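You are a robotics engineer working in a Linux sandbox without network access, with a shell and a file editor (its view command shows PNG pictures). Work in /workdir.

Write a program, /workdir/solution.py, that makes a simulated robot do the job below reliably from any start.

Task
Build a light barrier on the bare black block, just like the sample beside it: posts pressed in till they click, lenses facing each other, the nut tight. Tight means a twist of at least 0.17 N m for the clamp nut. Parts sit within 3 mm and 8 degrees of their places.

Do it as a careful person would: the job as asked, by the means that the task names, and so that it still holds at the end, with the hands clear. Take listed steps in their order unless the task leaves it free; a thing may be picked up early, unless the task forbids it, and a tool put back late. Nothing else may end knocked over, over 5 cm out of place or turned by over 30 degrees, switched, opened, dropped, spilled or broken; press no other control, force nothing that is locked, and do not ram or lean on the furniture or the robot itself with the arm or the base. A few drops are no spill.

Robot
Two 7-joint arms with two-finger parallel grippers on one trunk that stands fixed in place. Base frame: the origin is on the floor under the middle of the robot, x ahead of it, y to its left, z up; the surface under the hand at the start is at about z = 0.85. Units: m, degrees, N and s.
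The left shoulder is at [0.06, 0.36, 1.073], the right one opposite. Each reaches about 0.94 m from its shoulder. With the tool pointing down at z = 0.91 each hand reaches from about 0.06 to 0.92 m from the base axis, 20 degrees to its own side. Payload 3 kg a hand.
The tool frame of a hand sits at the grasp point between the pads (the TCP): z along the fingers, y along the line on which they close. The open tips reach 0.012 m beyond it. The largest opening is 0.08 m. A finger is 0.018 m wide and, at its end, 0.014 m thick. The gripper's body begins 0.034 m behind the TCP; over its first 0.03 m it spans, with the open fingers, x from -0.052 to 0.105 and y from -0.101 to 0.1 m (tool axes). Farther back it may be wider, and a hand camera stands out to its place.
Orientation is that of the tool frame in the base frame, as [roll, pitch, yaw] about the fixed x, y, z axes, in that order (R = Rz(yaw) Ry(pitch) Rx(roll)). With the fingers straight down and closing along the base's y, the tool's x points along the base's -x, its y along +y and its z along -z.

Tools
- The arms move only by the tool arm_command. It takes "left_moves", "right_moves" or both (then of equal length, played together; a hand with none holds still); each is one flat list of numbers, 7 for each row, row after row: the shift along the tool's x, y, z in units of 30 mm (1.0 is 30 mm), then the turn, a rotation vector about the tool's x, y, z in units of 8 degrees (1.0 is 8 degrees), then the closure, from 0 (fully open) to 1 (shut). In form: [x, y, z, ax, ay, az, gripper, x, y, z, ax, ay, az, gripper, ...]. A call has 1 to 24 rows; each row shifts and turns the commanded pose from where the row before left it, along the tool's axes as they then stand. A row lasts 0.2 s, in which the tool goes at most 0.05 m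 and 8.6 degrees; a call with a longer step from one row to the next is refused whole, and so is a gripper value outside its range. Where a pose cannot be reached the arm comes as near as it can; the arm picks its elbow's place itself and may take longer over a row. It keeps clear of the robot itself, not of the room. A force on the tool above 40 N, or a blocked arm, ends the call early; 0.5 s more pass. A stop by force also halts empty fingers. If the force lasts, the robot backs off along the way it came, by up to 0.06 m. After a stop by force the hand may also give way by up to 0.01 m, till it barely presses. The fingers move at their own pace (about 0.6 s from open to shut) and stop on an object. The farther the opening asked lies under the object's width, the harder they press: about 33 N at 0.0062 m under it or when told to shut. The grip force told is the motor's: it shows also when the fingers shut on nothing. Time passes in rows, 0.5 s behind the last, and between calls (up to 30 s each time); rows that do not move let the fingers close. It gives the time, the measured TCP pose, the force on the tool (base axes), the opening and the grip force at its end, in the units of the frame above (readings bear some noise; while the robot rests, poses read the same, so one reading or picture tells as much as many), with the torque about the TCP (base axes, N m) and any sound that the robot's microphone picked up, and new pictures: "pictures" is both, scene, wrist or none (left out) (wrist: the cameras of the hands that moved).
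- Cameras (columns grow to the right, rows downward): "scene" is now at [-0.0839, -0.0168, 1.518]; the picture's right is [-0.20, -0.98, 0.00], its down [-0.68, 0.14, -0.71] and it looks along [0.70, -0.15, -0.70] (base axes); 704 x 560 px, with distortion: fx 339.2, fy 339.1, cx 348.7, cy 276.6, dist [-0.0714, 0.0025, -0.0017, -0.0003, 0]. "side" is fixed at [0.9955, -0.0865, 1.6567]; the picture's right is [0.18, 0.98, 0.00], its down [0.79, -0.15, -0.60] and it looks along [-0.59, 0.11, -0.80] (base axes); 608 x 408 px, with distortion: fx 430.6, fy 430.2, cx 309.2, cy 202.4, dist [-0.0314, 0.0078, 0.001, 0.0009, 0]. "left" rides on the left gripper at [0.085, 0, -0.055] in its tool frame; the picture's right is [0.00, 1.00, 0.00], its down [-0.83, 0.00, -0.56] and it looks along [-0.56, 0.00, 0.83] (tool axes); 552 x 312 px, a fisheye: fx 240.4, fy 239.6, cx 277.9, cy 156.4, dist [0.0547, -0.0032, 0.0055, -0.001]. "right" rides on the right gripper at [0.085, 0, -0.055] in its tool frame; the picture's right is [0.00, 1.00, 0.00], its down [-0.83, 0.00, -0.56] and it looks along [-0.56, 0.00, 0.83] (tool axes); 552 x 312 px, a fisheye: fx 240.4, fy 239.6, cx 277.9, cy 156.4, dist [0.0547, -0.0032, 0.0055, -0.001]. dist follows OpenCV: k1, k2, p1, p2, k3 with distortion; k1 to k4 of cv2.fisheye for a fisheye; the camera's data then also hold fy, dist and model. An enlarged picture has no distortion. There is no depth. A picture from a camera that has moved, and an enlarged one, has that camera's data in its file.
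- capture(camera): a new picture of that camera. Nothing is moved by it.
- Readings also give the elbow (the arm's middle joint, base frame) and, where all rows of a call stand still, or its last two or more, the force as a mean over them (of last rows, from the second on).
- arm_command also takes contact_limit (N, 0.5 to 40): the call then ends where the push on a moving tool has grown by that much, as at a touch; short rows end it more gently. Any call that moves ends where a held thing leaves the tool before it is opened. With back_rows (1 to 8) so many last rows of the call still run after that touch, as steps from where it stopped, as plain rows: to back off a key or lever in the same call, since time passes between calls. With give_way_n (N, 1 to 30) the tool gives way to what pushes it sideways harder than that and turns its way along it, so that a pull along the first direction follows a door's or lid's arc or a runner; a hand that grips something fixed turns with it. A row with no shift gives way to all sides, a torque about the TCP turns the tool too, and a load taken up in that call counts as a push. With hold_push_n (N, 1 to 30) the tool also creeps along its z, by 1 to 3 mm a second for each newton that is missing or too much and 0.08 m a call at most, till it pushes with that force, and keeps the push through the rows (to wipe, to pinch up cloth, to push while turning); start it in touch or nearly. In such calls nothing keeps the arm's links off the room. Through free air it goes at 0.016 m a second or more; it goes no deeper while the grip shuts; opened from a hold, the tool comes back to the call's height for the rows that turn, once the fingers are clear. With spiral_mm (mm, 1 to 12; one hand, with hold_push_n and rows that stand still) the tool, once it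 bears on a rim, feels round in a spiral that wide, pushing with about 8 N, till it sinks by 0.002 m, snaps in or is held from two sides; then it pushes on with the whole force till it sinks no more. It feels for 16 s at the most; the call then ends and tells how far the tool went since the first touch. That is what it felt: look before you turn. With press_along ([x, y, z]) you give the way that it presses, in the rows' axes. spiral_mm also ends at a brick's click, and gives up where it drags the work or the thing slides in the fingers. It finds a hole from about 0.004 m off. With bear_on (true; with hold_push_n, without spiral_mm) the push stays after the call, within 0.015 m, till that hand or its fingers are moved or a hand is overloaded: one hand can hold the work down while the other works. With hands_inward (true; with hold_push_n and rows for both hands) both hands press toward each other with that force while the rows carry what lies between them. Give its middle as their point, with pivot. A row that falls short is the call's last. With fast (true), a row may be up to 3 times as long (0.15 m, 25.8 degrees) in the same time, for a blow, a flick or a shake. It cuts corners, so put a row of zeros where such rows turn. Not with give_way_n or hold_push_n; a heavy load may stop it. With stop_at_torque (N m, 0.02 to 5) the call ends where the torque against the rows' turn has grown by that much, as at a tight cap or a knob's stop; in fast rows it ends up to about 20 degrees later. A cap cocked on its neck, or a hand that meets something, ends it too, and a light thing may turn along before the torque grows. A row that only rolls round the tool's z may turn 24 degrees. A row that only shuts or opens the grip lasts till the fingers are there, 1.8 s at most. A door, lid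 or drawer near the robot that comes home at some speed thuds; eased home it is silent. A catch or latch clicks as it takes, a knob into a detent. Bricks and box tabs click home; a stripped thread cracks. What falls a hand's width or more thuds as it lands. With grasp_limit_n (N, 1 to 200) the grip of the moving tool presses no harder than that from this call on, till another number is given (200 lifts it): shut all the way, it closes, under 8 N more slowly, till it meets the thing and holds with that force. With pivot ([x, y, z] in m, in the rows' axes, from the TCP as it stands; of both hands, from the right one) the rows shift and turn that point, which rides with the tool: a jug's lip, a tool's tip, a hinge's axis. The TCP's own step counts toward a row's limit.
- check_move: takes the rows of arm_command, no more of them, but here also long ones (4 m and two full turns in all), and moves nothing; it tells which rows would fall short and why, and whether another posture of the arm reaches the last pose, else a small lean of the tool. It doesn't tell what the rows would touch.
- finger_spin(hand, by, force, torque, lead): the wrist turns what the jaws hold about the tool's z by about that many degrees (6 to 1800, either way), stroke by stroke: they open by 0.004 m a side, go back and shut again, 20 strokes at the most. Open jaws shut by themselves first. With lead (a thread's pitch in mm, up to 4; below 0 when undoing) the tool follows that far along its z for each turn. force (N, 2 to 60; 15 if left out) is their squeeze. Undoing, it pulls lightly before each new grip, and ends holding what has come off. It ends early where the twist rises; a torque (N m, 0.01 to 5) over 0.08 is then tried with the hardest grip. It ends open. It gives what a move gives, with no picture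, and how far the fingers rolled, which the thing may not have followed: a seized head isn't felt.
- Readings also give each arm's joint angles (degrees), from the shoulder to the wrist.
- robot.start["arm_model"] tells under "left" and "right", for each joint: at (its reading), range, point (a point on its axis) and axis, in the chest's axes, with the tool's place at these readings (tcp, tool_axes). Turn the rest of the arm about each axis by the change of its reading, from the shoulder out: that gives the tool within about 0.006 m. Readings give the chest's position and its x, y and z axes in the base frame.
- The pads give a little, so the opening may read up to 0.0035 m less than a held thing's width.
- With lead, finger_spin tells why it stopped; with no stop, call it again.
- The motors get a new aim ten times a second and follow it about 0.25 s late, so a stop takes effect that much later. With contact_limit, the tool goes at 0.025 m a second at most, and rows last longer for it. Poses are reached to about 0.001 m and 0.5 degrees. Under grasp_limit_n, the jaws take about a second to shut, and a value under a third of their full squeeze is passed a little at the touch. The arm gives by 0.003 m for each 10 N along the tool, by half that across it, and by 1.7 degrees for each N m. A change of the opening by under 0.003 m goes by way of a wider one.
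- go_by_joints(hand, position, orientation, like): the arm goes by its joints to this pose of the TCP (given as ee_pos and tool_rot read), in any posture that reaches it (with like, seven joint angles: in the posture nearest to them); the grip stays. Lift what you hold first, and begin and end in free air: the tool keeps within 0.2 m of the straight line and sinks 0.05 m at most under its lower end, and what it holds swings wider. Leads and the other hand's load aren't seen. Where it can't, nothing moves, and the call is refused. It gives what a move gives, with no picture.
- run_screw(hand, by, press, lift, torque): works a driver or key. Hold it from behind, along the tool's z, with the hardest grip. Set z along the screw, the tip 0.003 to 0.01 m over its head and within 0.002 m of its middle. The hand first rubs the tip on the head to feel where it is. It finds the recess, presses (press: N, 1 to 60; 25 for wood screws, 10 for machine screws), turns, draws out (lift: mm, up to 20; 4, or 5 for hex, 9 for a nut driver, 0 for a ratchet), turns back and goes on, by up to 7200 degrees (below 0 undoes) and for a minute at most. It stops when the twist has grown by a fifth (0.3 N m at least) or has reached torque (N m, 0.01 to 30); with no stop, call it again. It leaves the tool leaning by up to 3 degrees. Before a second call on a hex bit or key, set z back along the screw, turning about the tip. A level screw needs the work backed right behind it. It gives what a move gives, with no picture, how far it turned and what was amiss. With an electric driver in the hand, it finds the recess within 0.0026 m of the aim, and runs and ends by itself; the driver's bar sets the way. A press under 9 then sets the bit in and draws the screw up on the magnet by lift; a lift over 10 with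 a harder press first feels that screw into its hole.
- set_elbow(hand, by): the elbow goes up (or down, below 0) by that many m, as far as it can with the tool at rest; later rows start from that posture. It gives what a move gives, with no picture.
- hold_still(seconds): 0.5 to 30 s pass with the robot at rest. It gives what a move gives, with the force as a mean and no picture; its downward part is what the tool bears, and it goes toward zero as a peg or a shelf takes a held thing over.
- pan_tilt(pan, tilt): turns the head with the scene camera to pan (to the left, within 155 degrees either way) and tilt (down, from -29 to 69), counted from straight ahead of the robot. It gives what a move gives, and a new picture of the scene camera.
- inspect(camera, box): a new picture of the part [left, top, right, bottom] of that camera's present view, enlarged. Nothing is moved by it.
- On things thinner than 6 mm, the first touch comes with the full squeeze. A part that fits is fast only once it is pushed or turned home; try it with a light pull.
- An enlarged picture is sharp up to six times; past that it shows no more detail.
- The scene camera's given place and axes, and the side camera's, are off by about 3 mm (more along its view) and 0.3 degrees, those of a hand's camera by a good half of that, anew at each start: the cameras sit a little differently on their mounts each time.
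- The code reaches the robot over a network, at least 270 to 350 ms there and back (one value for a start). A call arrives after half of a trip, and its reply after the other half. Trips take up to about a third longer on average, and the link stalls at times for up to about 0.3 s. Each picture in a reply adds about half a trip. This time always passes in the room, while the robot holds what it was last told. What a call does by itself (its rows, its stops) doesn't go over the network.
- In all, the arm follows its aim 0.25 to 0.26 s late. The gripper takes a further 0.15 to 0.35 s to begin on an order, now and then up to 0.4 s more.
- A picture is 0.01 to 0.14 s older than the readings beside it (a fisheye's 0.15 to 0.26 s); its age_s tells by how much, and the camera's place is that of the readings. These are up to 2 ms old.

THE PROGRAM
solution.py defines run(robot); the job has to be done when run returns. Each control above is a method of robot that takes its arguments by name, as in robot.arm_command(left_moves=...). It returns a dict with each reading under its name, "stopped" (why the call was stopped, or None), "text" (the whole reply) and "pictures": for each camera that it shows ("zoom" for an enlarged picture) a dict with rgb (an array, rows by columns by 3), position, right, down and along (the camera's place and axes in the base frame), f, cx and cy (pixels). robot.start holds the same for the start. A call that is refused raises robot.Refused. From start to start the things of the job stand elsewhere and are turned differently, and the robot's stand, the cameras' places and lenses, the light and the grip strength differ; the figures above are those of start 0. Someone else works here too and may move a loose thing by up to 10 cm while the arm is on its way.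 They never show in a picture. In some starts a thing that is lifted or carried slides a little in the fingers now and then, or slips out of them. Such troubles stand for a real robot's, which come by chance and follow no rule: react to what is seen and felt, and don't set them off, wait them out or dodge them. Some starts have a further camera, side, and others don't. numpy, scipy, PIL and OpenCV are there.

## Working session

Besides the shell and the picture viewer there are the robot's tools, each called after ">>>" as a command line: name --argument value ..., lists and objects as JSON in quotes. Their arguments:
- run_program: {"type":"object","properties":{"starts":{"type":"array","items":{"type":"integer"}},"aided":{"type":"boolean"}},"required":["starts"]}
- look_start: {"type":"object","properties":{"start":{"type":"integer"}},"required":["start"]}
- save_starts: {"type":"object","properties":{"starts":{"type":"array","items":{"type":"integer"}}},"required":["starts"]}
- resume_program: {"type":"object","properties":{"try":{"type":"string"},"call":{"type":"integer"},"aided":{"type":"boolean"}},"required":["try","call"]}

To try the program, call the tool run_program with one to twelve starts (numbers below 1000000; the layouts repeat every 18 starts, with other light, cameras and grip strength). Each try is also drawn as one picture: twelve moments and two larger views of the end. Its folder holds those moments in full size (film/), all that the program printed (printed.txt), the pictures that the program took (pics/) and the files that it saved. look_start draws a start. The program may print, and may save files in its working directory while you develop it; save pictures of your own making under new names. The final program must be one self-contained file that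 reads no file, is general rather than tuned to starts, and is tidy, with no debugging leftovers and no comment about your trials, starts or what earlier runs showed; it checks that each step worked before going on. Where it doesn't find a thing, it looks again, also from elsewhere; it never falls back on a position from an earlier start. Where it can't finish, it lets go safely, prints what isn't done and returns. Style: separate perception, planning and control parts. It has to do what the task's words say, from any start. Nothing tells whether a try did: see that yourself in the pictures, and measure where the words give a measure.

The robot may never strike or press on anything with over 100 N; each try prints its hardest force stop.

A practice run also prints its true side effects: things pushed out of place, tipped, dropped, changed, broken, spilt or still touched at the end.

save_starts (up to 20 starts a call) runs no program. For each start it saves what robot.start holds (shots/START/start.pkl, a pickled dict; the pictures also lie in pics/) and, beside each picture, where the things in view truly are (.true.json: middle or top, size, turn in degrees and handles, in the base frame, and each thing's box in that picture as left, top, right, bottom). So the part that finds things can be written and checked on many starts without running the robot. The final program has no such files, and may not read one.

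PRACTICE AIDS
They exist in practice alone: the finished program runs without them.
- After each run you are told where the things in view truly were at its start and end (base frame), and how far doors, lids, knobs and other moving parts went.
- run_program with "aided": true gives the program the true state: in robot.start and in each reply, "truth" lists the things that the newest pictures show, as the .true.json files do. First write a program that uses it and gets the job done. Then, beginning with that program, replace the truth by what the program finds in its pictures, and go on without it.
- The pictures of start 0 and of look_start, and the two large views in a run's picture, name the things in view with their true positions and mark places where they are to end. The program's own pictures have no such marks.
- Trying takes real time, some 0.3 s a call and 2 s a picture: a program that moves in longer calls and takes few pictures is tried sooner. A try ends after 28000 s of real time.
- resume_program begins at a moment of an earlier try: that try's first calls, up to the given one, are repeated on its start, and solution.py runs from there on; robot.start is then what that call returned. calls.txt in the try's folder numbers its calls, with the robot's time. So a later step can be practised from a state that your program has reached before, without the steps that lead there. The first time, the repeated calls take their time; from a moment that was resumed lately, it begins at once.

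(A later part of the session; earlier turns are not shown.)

```bash
cd /workdir && ls -la . src dev && wc -l src/*.py && cat mk.sh
```

```text
.:
total 100
drwxr-xr-x  9 agent agent  4096 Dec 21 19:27 .
drwxr-xr-x 22 root  root   4096 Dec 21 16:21 ..
drwxr-xr-x  2 agent agent  4096 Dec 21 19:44 dev
-rwxr-xr-x  1 agent agent   235 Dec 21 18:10 mk.sh
drwxr-xr-x  3 agent agent  4096 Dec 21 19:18 old
drwxr-xr-x  2 agent agent  4096 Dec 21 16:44 pics
drwxr-xr-x 37 agent agent  4096 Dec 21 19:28 runs
drwxr-xr-x 20 agent agent  4096 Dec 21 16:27 shots
-rw-r--r--  1 agent agent 54796 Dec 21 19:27 solution.py
drwxr-xr-x  2 agent agent  4096 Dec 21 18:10 src
drwxr-xr-x  3 agent agent  4096 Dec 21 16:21 start0

dev:
total 180
drwxr-xr-x 2 agent agent 4096 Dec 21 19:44 .
drwxr-xr-x 9 agent agent 4096 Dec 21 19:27 ..
-rw-r--r-- 1 agent agent 2469 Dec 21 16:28 base.py
-rw-r--r-- 1 agent agent 4239 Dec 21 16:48 base2.py
-rw-r--r-- 1 agent agent  648 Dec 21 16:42 cam0.pkl
-rw-r--r-- 1 agent agent  455 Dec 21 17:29 data.py
-rw-r--r-- 1 agent agent 1329 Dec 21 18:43 ev.py
-rw-r--r-- 1 agent agent 1332 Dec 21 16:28 ex1.py
-rw-r--r-- 1 agent agent 1607 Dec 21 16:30 ex2.py
-rw-r--r-- 1 agent agent 2425 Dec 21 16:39 ex3.py
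-rw-r--r-- 1 agent agent  867 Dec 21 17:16 ex4.py
-rw-r--r-- 1 agent agent 2087 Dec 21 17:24 ex5.py
-rw-r--r-- 1 agent agent 1035 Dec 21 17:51 ex6.py
-rw-r--r-- 1 agent agent 2607 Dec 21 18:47 ex7.py
-rw-r--r-- 1 agent agent 1331 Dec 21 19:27 ex8.py
-rw-r--r-- 1 agent agent 4323 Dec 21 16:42 meas.py
-rw-r--r-- 1 agent agent  890 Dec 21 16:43 meas2.py
-rw-r--r-- 1 agent agent 2214 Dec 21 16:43 meas3.py
-rw-r--r-- 1 agent agent 2241 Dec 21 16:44 meas4.py
-rw-r--r-- 1 agent agent  620 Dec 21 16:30 mont.py
-rw-r--r-- 1 agent agent 1342 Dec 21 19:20 off.py
-rw-r--r-- 1 agent agent 1315 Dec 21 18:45 rec.py
-rw-r--r-- 1 agent agent  752 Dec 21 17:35 t2.py
-rw-r--r-- 1 agent agent 1081 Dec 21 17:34 t3.py
-rw-r--r-- 1 agent agent  588 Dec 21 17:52 t4.py
-rw-r--r-- 1 agent agent  850 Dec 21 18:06 t5.py
-rw-r--r-- 1 agent agent 1248 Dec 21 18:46 t6.py
-rw-r--r-- 1 agent agent  451 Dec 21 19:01 t_cal.py
-rw-r--r-- 1 agent agent 1466 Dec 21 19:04 t_fell.py
-rw-r--r-- 1 agent agent 1005 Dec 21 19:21 t_loc.py
-rw-r--r-- 1 agent agent 1639 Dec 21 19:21 t_loc2.py
-rw-r--r-- 1 agent agent 1257 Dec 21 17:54 t_map.py
-rw-r--r-- 1 agent agent 2009 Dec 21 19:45 t_over.py
-rw-r--r-- 1 agent agent 4544 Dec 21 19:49 t_plan.py
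-rw-r--r-- 1 agent agent 5617 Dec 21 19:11 t_post.py
-rw-r--r-- 1 agent agent  792 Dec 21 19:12 t_post2.py
-rw-r--r-- 1 agent agent 1513 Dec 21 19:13 t_post3.py
-rw-r--r-- 1 agent agent 3106 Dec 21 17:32 t_see.py
-rw-r--r-- 1 agent agent 1957 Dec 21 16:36 tri.py
-rw-r--r-- 1 agent agent 5016 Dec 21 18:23 wrap.py

src:
total 116
drwxr-xr-x 2 agent agent  4096 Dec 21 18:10 .
drwxr-xr-x 9 agent agent  4096 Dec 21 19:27 ..
-rw-r--r-- 1 agent agent  8897 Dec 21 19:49 a_kit.py
-rw-r--r-- 1 agent agent 34517 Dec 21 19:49 b_see.py
-rw-r--r-- 1 agent agent 24510 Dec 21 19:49 c_plan.py
-rw-r--r-- 1 agent agent  6157 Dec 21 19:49 d_control.py
-rw-r--r-- 1 agent agent 26061 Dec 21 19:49 e_job.py
   230 src/a_kit.py
   686 src/b_see.py
   486 src/c_plan.py
   125 src/d_control.py
   557 src/e_job.py
  2084 total
#!/bin/sh
cd /workdir; cat src/a_kit.py src/b_see.py src/c_plan.py src/d_control.py src/e_job.py > solution.py
[ "$1" = dev ] && cat dev/wrap.py >> solution.py
python3 -m py_compile solution.py && wc -l solution.py; rm -rf __pycache__
```

```bash
cd /workdir && cat src/a_kit.py
```

```text
"""Builds the light barrier on the bare block after the sample beside it.

The file has five parts: the drawing of the kit, perception, planning, control and the job.
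Lengths are in mm and angles in degrees; only the calls to the robot use metres.
"""
import contextlib
import copy
import functools
import itertools
from dataclasses import dataclass, field, replace

import cv2
import numpy as np
from numpy.linalg import inv, norm
from scipy.ndimage import map_coordinates
from scipy.spatial.transform import Rotation


class Trouble(Exception):
    """A step did not work."""


class NoView(Trouble):
    """A hand cannot get to where it would see a place."""


# ======================================================================================
# Geometry and the drawing of the kit
# ======================================================================================

def frame(x=0.0, y=0.0, z=0.0, yaw=0.0, pitch=0.0, roll=0.0):
    """A pose as a 4 x 4 matrix."""
    pose = np.eye(4)
    if yaw or pitch or roll:
        pose[:3, :3] = Rotation.from_euler('xyz', [roll, pitch, yaw], degrees=True).as_matrix()
    pose[:3, 3] = x, y, z
    return pose


def frames(places, rotations):
    """Many poses at once."""
    poses = np.tile(np.eye(4), (len(places), 1, 1))
    poses[:, :3, :3], poses[:, :3, 3] = rotations.as_matrix(), places
    return poses


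def carry(pose, points):
    """Points given in the frame `pose`, as seen from outside it."""
    return np.asarray(points, float) @ pose[:3, :3].T + pose[:3, 3]


def wrap(angle, period=360.0):
    return (angle + period / 2) % period - period / 2


def yaw_of(pose):
    return np.degrees(np.arctan2(pose[1, 0], pose[0, 0]))


def apart(one, other):
    """The distance between the origins of two poses."""
    return norm(one[:3, 3] - other[:3, 3])


def tilt_of(pose):
    """How far a pose's z is from straight up."""
    return np.degrees(np.arccos(np.clip(pose[2, 2], -1, 1)))


def twist(one, other):
    """The angle between two poses."""
    return np.degrees(Rotation.from_matrix(one[:3, :3].T @ other[:3, :3]).magnitude())


def nearest(pose, others):
    """Of several poses, the one that is turned most like this one."""
    return min(others, key=lambda other: twist(pose, other))


def raised(pose, height):
    return frame(z=height) @ pose


def around(point, radius):
    """The square of the table round a point, as the ranges of x and y."""
    return tuple((at - radius, at + radius) for at in point[:2])


def grid(xs, ys, zs):
    return np.array(list(itertools.product(xs, ys, zs)), float)


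def column(x, y, top, length, width, bottom=0.0):
    """An upright box, as its (low, high) corners."""
    return np.array([(x - length / 2, y - width / 2, bottom), (x + length / 2, y + width / 2, top)])


def corners_of(box):
    return grid(*zip(*box))


def edges_of(box):
    return np.array([(one, other) for one, other in itertools.combinations(corners_of(box), 2)
                     if (one != other).sum() == 1])


def bevelled(size, bevel):
    """The corners of a bevelled box that stands on its origin."""
    signs = grid((-1, 1), (-1, 1), (-1, 1))
    half = np.array(size) / 2
    faces = [signs * (half - np.array(bevel) * (np.arange(3) != axis)) for axis in range(3)]
    return np.concatenate(faces) + [0, 0, half[2]]


def ring(x, y, z, radius, count=24):
    angles = np.linspace(0, 2 * np.pi, count, endpoint=False)
    return np.stack([x + radius * np.cos(angles), y + radius * np.sin(angles), np.full(count, z)], 1)


TABLE = 850.0

# The six ways to lay a box down. The first is upright, the last upside down.
FACES = (frame(), frame(roll=90), frame(roll=-90), frame(pitch=90), frame(pitch=-90), frame(roll=180))


def face_of(pose):
    """The number of the face that is most nearly underneath."""
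    return int(np.argmax([face[2, :3] @ pose[2, :3] for face in FACES]))


@dataclass(frozen=True, eq=False)
class Part:
    """A loose part. Its origin is the middle of its underside."""
    name: str
    colour: str
    corners: np.ndarray     # of its body
    period: float           # its outline repeats after this turn
    core: tuple             # the point that the pads should have between them
    nose: np.ndarray        # the corners of a lens, a gland, a hub or a tenon
    marks: tuple = ()       # (pose, radius) of round spots that stand out from a face; z points out of it

    def hull(self):
        return np.concatenate([self.corners, self.nose])

    def box(self):
        return np.array([self.hull.min(0), self.hull.max(0)])

    def centre(self):
        """The middle of its body."""
        return (self.corners.min(0) + self.corners.max(0)) / 2

    def middle(self, pose):
        return carry(pose, self.centre)

    def resting(self, pose):
        """This pose, moved up or down till the part touches the table."""
        return raised(pose, TABLE - carry(pose, self.hull)[:, 2].min())

    def laid(self, turn, spot=(0, 0), yaw=0):
        """The pose of the part, turned by `turn` and then by `yaw`, on a spot of the table."""
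        return self.resting(frame(*spot[:2], 0, yaw) @ turn @ frame(*-self.centre))

    def levelled(self, pose):
        """The nearest pose in which the part lies flat on the table."""
        face = FACES[face_of(pose)]
        turn = pose @ inv(face)
        yaw = np.degrees(np.arctan2(turn[1, 0] - turn[0, 1], turn[0, 0] + turn[1, 1]))
        return self.laid(face, self.middle(pose), yaw)

    def settled(self, pose):
        """A measured pose, made exact if the part lies flat on the table or on the block."""
        if self.period < 90:    # it is round, so let its y be level
            pose = pose @ frame(yaw=np.degrees(np.arctan2(pose[2, 1], pose[2, 0])))
        flats = [raised(self.levelled(pose), level) for level in (0, BLOCK[1, 2])]
        return next((flat for flat in flats if twist(flat, pose) < 6 and apart(flat, pose) < 3), pose)

    def look_alikes(self, pose):
        """The poses in which its body has the same outline."""
        turns = range(0, 360, self.period) if self.period >= 90 else (0,)
        return [pose @ frame(*self.centre, yaw=turn, roll=flip) @ frame(*-self.centre)
                for flip in (0, 180) for turn in turns]


def head(name, colour):
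    return Part(name, colour, bevelled((16, 16, 20), (0.6, 0.6, 0.7)), 90, (0, 0, 12),
                corners_of(column(11.5, 0, 18, 7, 8, 10)), ((frame(8, 0, 14, pitch=90), 4), (frame(roll=180), 4)))


AMPLIFIER = Part('amplifier', 'yellow', bevelled((40, 27, 18), (1, 1, 1)), 180, (0, 0, 9),
                 corners_of(column(-24.5, 0, 13, 9, 8, 5)),
                 ((frame(-15.5, 8.5, 18), 1.7), (frame(-20, 0, 9, pitch=-90), 4)))
STRAP = Part('clamp strap', 'green', bevelled((63, 18, 9), (1.5, 1.5, 0)), 180, (0, 0, 4.5),
             np.zeros((0, 3)), ((frame(22.5, 0, 9), 4), (frame(22.5, 0, 0, roll=180), 4)))
NUT = Part('clamp nut', 'brass', np.concatenate([ring(0, 0, 5, 11.8), ring(0, 0, 14.7, 11.8)]), 15, (0, 0, 9),
           ring(0, 0, 0, 7), ((frame(z=15), 3.4), (frame(roll=180), 3.4)))
POST = Part('post', 'clear', corners_of(column(0, 0, 52, 12, 16)), 180, (0, 0, 30),
            corners_of(column(0, 0, 61, 8, 8, 52)))
HEADS = SENDER, RECEIVER = head('sender head', 'red'), head('receiver head', 'blue')
COLOURED_PARTS = (AMPLIFIER, STRAP, NUT, SENDER, RECEIVER)

WORK_AREA = ((190, 960), (-370, 430))
KIT_REACH = 400             # how far from the block a loose part may lie
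BLOCK = column(0, 0, 28, 130, 80)
POCKET, STUD, PIN = (-20, -18), (17, -18), (43, -18)
SOCKETS = ((-40, 22), (40, 22))
COLLAR_TOP = 46
RIMS = ((*POCKET, 34, 45.9, 32.85), (*SOCKETS[0], 37, 18.5, 22.5), (*SOCKETS[1], 37, 18.5, 22.5))
BLOCK_FITTINGS = [column(*shape, 28) for shape in (
    *RIMS, (*STUD, COLLAR_TOP, 12, 12), (*PIN, COLLAR_TOP, 12, 12), (*STUD, 68, 6, 6), (*PIN, 57, 6, 6))]
HOLDER = column(0, 0, 8, 90, 44)
HOLDER_SEATS = (frame(-24, 0, 8), frame(24, 0, 8))
HOLDER_RIMS = [(*seat[:2, 3], 20, 20, 24) for seat in HOLDER_SEATS]
HOLDER_FITTINGS = [column(*rim, 8) for rim in HOLDER_RIMS]

# Where the parts belong, in the block's frame. A lens points along its head's x.
AMPLIFIER_SEAT = frame(*POCKET, 28)
STRAP_SEAT = frame(20.5, -18, COLLAR_TOP)
NUT_SEAT = frame(*STUD, 55)
POST_SEATS = tuple(frame(*socket, 28) for socket in SOCKETS)
HEAD_SEATS = (frame(*SOCKETS[0], 80), frame(*SOCKETS[1], 80, yaw=180))
CLAMP = ((AMPLIFIER, AMPLIFIER_SEAT), (STRAP, STRAP_SEAT), (NUT, NUT_SEAT))

# How far each part sinks from where it begins to engage. The nut then still has its thread before it.
ENTRY = {AMPLIFIER: 6, STRAP: 22, NUT: 7, POST: 9, SENDER: 9, RECEIVER: 9}
THREAD_LENGTH = 6
NUT_WIDTH = 23.6
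NUT_GRIP = 18               # the tool's height above the nut's seat at which the fingertips pass over the pin
```

```bash
cd /workdir && sed -n 1,340p src/b_see.py
```

```text
# ======================================================================================
# Perception
# ======================================================================================

# For each colour: its hue, the spread of that hue, and the mix of red, green and blue
# that sets it off against the table, the block and the other parts.
COLOURS = {
    'red': (0, 18, (1, -1, 0)),
    'blue': (224, 16, (-0.5, -0.5, 1)),
    'green': (143, 18, (-1, 1, 0)),
    'yellow': (46, 17, (1, 0, -1)),
    'brass': (44, 17, (1, 0, -1)),
}


def table_colour(rgb):
    """The colour of the table, which is the bright, dull stuff that fills most pictures."""
    pixels = rgb[::3, ::3].reshape(-1, 3).astype(np.float32)
    pixels = pixels[(pixels.min(1) > 0.55 * pixels.max(1)) & (pixels.max(1) < 252)]
    if len(pixels) < 100:
        return np.full(3, 200.0)
    light = pixels.mean(1)
    low, high = np.percentile(light, [72, 92])
    return np.median(pixels[(light >= low) & (light <= high)], 0)


class Picture:
    """An enlarged picture, scaled so that the table is white, with its camera's pose."""

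    def __init__(self, data, camera, white):
        self.rgb = data['rgb'].astype(np.float32) / np.float32(white)
        self.camera = camera
        self.focal = data['f']
        self.middle = np.array([data['cx'], data['cy']])
        self.shape = self.rgb.shape[:2]
        self.hsv = cv2.cvtColor(cv2.GaussianBlur(self.rgb, (0, 0), 0.7), cv2.COLOR_RGB2HSV)
        self.hidden = np.zeros(self.shape, np.uint8)    # where things stand in the way of a fit
        self._tones = {}

    @property
    def eye(self):
        return self.camera[:3, 3]

    def pixels(self, points):
        """The pixels of points that are given in the camera's frame."""
        return self.middle + self.focal * points[..., :2] / np.maximum(points[..., 2:], 5.0)

    def project(self, points):
        return self.pixels(carry(inv(self.camera), points))

    def on_level(self, pixel, height):
        """The point at this height that the pixel shows."""
        ray = self.camera[:3, :3] @ np.append((np.asarray(pixel) - self.middle) / self.focal, 1)
        return self.eye + ray * (height - self.eye[2]) / min(ray[2], -1e-3)

    def scale(self, point):
        """Pixels to the millimetre at this point."""
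        return self.focal / max(carry(inv(self.camera), point)[2], 5.0)

    def shows(self, pixels, border=3):
        return np.all((pixels > border) & (pixels < np.array(self.shape[::-1]) - 1 - border), -1)

    def tone(self, colour):
        """How strong a colour is, pixel by pixel. 'slate' is the faint blue of the holder."""
        if colour == 'slate':
            return np.clip(5 * cv2.GaussianBlur(self.tone('blue'), (0, 0), 1.0), -0.1, 0.5)
        if colour not in self._tones:
            mix = (1 / 3, 1 / 3, 1 / 3) if colour == 'light' else COLOURS[colour][2]
            self._tones[colour] = cv2.GaussianBlur(self.rgb @ np.float32(mix), (0, 0), 0.8)
        return self._tones[colour]

    def mask(self, colour):
        hue, spread, _ = COLOURS[colour]
        return ((np.abs(wrap(self.hsv[..., 0] - hue)) < spread) & (self.hsv[..., 1] > 0.24)
                & (self.tone(colour) > 0.11)).astype(np.uint8)

    def cover(self, bodies, margin=0):
        """A mask of what convex bodies, given by their corners, cover in the picture."""
        covered = np.zeros(self.shape, np.uint8)
        for corners in bodies:
            hull = cv2.convexHull(np.clip(self.project(corners), -9999, 9999).astype(np.int32))
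            cv2.fillConvexPoly(covered, hull, 1)
            if margin:
                cv2.polylines(covered, [hull], True, 1, int(2 * margin) + 1)
        return covered

    def trace(self, edges, width):
        """A mask of straight edges, given by their ends."""
        traced = np.zeros(self.shape, np.uint8)
        cv2.polylines(traced, np.clip(self.project(edges), -9999, 9999).astype(np.int32), False, 1, int(width))
        return traced

    def mean(self, layer, points):
        """The mean of a layer over those of the points that the picture shows, or None."""
        pixels = self.project(points)
        pixels = pixels[self.shows(pixels, 1)]
        return float(sample(layer, pixels).mean()) if len(pixels) else None


class Camera:
    """Takes enlarged pictures, and keeps what has been learnt of the camera's errors."""

    def __init__(self, robot, name):
        self.robot, self.name = robot, name
        self.full_view = robot.start['pictures'][name]
        self.whites = []
        self.shift = np.zeros(3)        # from its given place to its true one
        self.correction = np.eye(4)     # of its given pose, in its own frame

    @staticmethod
    def given_pose(data):
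        pose = frame(*1000 * np.array(data['position']))
        pose[:3, :3] = Rotation.from_matrix(np.transpose([data['right'], data['down'], data['along']])).as_matrix()
        return pose

    def enlarge(self, low, high, shows_table):
        limits = self.full_view['rgb'].shape[1::-1]
        box = [int(edge) for corner in (low, high) for edge in np.clip(corner, 0, limits)]
        data = self.robot.inspect(camera=self.name, box=box)['pictures']['zoom']
        if shows_table or not self.whites:
            self.whites.append(table_colour(data['rgb']))
        pose = frame(*self.shift) @ self.given_pose(data) @ self.correction
        return Picture(data, pose, np.median(self.whites, 0))

    def overview(self, area):
        """A picture of an area of the table from a camera that stands still."""
        view = self.full_view
        corners = carry(inv(self.given_pose(view)), grid(*area, (TABLE, TABLE + 60)))
        pixels = view['f'] * corners[:, :2] / corners[:, 2:] + [view['cx'], view['cy']]
        return self.enlarge(pixels.min(0), pixels.max(0), True)

    def close_up(self, point, radius):
        """A picture round a point, given in its own frame, from a hand's fisheye camera."""
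        view = self.full_view
        size = np.array(view['rgb'].shape[1::-1])
        aside = max(norm(point[:2]), 1e-6)
        angle = np.arctan2(aside, point[2])
        middle = view['f'] * angle * (1 + 0.05 * angle ** 2) * point[:2] / aside + [view['cx'], view['cy']]
        half = np.clip(view['f'] * np.arctan(radius / norm(point)), 46, size[1] / 2)
        middle = np.clip(middle, half, size - half)
        return self.enlarge(middle - half, middle + half, radius >= 60)


def sample(layer, pixels):
    return map_coordinates(layer, [pixels[..., 1], pixels[..., 0]], np.float32, 1, 'nearest')


def disc(diameter):
    return cv2.getStructuringElement(cv2.MORPH_ELLIPSE, (2 * max(int(diameter / 2), 1) + 1,) * 2)


# ---- Fitting outlines to edges ---------------------------------------------------------

def along_polygon(corners, spacing, shortest=0.0):
    """Points along a closed polygon, away from its corners, and its directions there."""
    points, directions = [], []
    for start, end in zip(corners, np.roll(corners, -1, 0)):
        length = norm(end - start)
        if length > shortest:
            count = max(int(length / spacing), 1)
            shares = (np.arange(count) + 1) / (count + 1)
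            points.append(start + shares[:, None] * (end - start))
            directions.append(np.tile((end - start) / length, (count, 1)))
    return np.concatenate(points), np.concatenate(directions)


def silhouette(corners, spacing=1.5):
    """The outline of a convex body, as a function of its pose in the camera's frame."""
    def outline(seen):
        points = carry(seen, corners)
        flat = (1000 * points[:, :2] / points[:, 2:]).astype(np.float32)
        hull = cv2.convexHull(flat, clockwise=True, returnPoints=False).ravel()
        return along_polygon(corners[hull], spacing, 2.5)
    return outline


def rectangle(x, y, z, length, width):
    return np.array([[x + length / 2 * i, y + width / 2 * j, z] for i, j in ((1, 1), (-1, 1), (-1, -1), (1, -1))])


def joined(outlines):
    return tuple(map(np.concatenate, zip(*outlines)))


def block_outline(_seen):
    """The outer edges of the white rims and of the steel collars."""
    shapes = [rectangle(*rim) for rim in RIMS] + [ring(*place, COLLAR_TOP, 6.35, 14) for place in (STUD, PIN)]
    return joined(along_polygon(shape, 2.5) for shape in shapes)


def plate_outline(_seen):
    """The top of the holder's plate."""
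    length, width, height = HOLDER[1] - HOLDER[0]
    return along_polygon(rectangle(0, 0, height, length - 0.6, width - 0.6), 2)


def holder_outline(seen):
    """The dark holder against the table, and the edges where its rims meet walls that show."""
    plate, plate_directions = silhouette(bevelled(HOLDER[1] - HOLDER[0], (0.5, 0.5, 0.5)), 2)(seen)
    points, directions = joined(along_polygon(rectangle(*rim), 1.5) for rim in HOLDER_RIMS)
    sight = inv(seen)[:3, 3] - points
    shown = np.cross(sight, directions)[:, 2] > 0.12 * norm(sight, axis=1)
    return joined([(plate, -plate_directions), (points[shown], directions[shown])])


def find_edges(picture, colour, points, directions, span):
    """Searches across an outline, given in the camera's frame, for the step into `colour`.

    Returns the edges' pixels, the normals, which points are in view and which found an edge.
    """
    pixels = picture.pixels(points)
    along = picture.pixels(points + 0.1 * directions) - pixels
    inward = along[:, ::-1] * [1, -1] / np.maximum(norm(along, axis=1, keepdims=True), 1e-9)
    reach = max(span * picture.focal / np.median(points[:, 2]), 1.5)
    offsets = np.arange(-reach - 1.5, reach + 1.51, 0.5)
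    profile = sample(picture.tone(colour), pixels[:, None] + offsets[:, None] * inward[:, None])
    steps = profile[:, 4:] - profile[:, :-4]
    strongest = steps.max(1, keepdims=True)
    peaks = (steps[:, 1:-1] >= np.maximum(steps[:, :-2], steps[:, 2:])) & (steps[:, 1:-1] > 0.6 * strongest)
    best = np.where(peaks, np.abs(offsets[3:-3]), np.inf).argmin(1) + 1
    before, peak, after = (steps[np.arange(len(best)), best + i] for i in (-1, 0, 1))
    shift = offsets[2:-2][best] + 0.25 * (before - after) / np.minimum(before - 2 * peak + after, -1e-6)
    in_view = picture.shows(pixels) & (sample(picture.hidden, pixels) < 0.1)
    found = in_view & peaks.any(1) & (peak > 0.035)
    return pixels + np.where(found, shift, 0)[:, None] * inward, inward, in_view, found


@dataclass
class Fit:
    values: np.ndarray
    matched: int            # outline points that lie on an edge
    share: float            # their share of those in view
    pose: np.ndarray = None


def fit_outline(pictures, colour, outline, seen_as, leeway, spans, hints=None):
    """Finds the values for which `outline`, at the poses seen_as(values, picture), meets the edges.

    `leeway` is how far each value is expected to lie from zero; `spans` are the distances over
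    which edges are sought, round by round. With `hints`, a pose for each picture, the first round
    seeks them there.
    """
    leeway = np.array(leeway, float)
    values = np.zeros(len(leeway))
    for span in spans:
        matches, in_view = [], 0
        for index, picture in enumerate(pictures):
            seen = inv(picture.camera) @ hints[index] if hints else seen_as(values, picture)
            points, directions = outline(seen)
            edges, normals, visible, found = find_edges(
                picture, colour, carry(seen, points), directions @ seen[:3, :3].T, span)
            matches.append((picture, points[found], edges[found], normals[found]))
            in_view += visible.sum()

        def misses(trial):
            gaps = []
            for picture, points, edges, normals in matches:
                placed = carry(seen_as(trial, picture), points)
                gaps.append(((picture.pixels(placed) - edges) * normals).sum(1) * placed[:, 2] / picture.focal)
            return np.concatenate(gaps)

        gaps = misses(values)
        slopes = np.stack([(misses(values + 0.01 * step) - gaps) / 0.01 for step in np.diag(leeway)], 1)
        change = np.zeros(len(leeway))
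        for softness in np.array([3, 2, 1.5, 1, 1, 1]) * max(0.12 * span, 0.12):
            weighted = slopes.T / (1 + ((gaps + slopes @ change) / softness) ** 2) / 0.5 ** 2
            change = -np.linalg.solve(weighted @ slopes + np.eye(len(leeway)), weighted @ gaps + values / leeway)
        values, hints = values + change * leeway, None
    tolerance = max(0.4, 0.8 / pictures[0].focal * seen_as(values, pictures[0])[2, 3])
    matched = int((np.abs(misses(values)) < tolerance).sum())
    return Fit(values, matched, matched / max(in_view, 1))


# How far a fit may shift a thing along x, y and z, and turn it about z, y and x.
SLIDING, ANY_WAY = (4, 4, 0.01, 6, 0.01, 0.01), (2, 2, 2, 4, 4, 4)
SCREWING, BETWEEN_PADS = (0.2, 0.2, 4, 0.01, 0.01, 0.01), (2, 0.4, 2, 0.5, 4, 0.5)


def fit_pose(pictures, colour, outline, guess, pivot, leeway, spans):
    """Fits a thing's pose by shifting and turning the guess in the frame `pivot`."""
    local = inv(pivot) @ guess

    def pose(values):
        return pivot @ frame(*values) @ local

    fit = fit_outline(pictures, colour, outline, lambda values, picture: inv(picture.camera) @ pose(values),
                      leeway, spans)
    fit.pose = pose(np.where(np.array(leeway) > 0.01, fit.values, 0))
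    return fit


def fit_block(pictures, guess, spans=(4, 2.5, 1.2, 0.7)):
    return fit_pose(pictures, 'light', block_outline, guess, guess, SLIDING, spans)


def fit_holder(picture, guess):
    rough = fit_pose([picture], 'slate', plate_outline, guess, guess, SLIDING, (6, 4, 2.5, 1.5)).pose
    return fit_pose([picture], 'light', holder_outline, rough, rough, SLIDING, (1.2, 0.7))


def fit_part(pictures, part, guess, leeway=SLIDING, spans=(2.5, 1.2, 0.7)):
    if part is NUT:     # its outline does not tell its turn
        leeway = (*leeway[:3], 0.01, *leeway[4:])
    return fit_pose(pictures, part.colour, silhouette(part.corners), guess, frame(*part.middle(guess)), leeway, spans)


def fit_held(picture, part, tool, guess):
    """Fits the pose of a part in the fingers, where it can only slide and swing."""
    outline = silhouette(part.hull if part is NUT else part.corners)
    fits = [fit_pose([picture], part.colour, outline, tool @ frame(pitch=swing) @ inv(tool) @ guess,
                     tool, BETWEEN_PADS, (5, 3, 1.5, 0.7)) for swing in (0, -15, 15, -30, 30)]
    return max(fits, key=lambda fit: fit.share + 0.08 * (fit is fits[0]))


def fit_camera_mount(pictures, blocks):
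    """How a hand's camera really sits, from views of the block and the pose that each alone gives it.

    The fit's pose is the correction, in the camera's frame.
    """
    def seen_as(values, picture):
        return inv(picture.camera @ frame(*values[:6])) @ blocks[0] @ frame(*values[6:8], yaw=values[8])

    fit = fit_outline(pictures, 'light', block_outline, seen_as,
                      (1.5, 1.5, 1.5, 0.15, 0.15, 0.15, 8, 8, 3), (8, 2, 1, 0.7), blocks)
    fit.pose = frame(*fit.values[:6])
    return fit


# ---- Searching the table for the block, the sample and the holder -----------------------

def search_pattern(picture, groups, area, avoid=()):
    """The pose on the table, within `area`, at which the picture fits a pattern best, and its score.

    Each group is (layer, points): the layer should be 1 at these points of the thing. The score
    is the geometric mean over the groups. Poses that stand near those in `avoid` are left out.
    """
    step, border = 3.0, 30
    xs, ys = (np.arange(low - border * step, high + border * step, step) for low, high in area)
```

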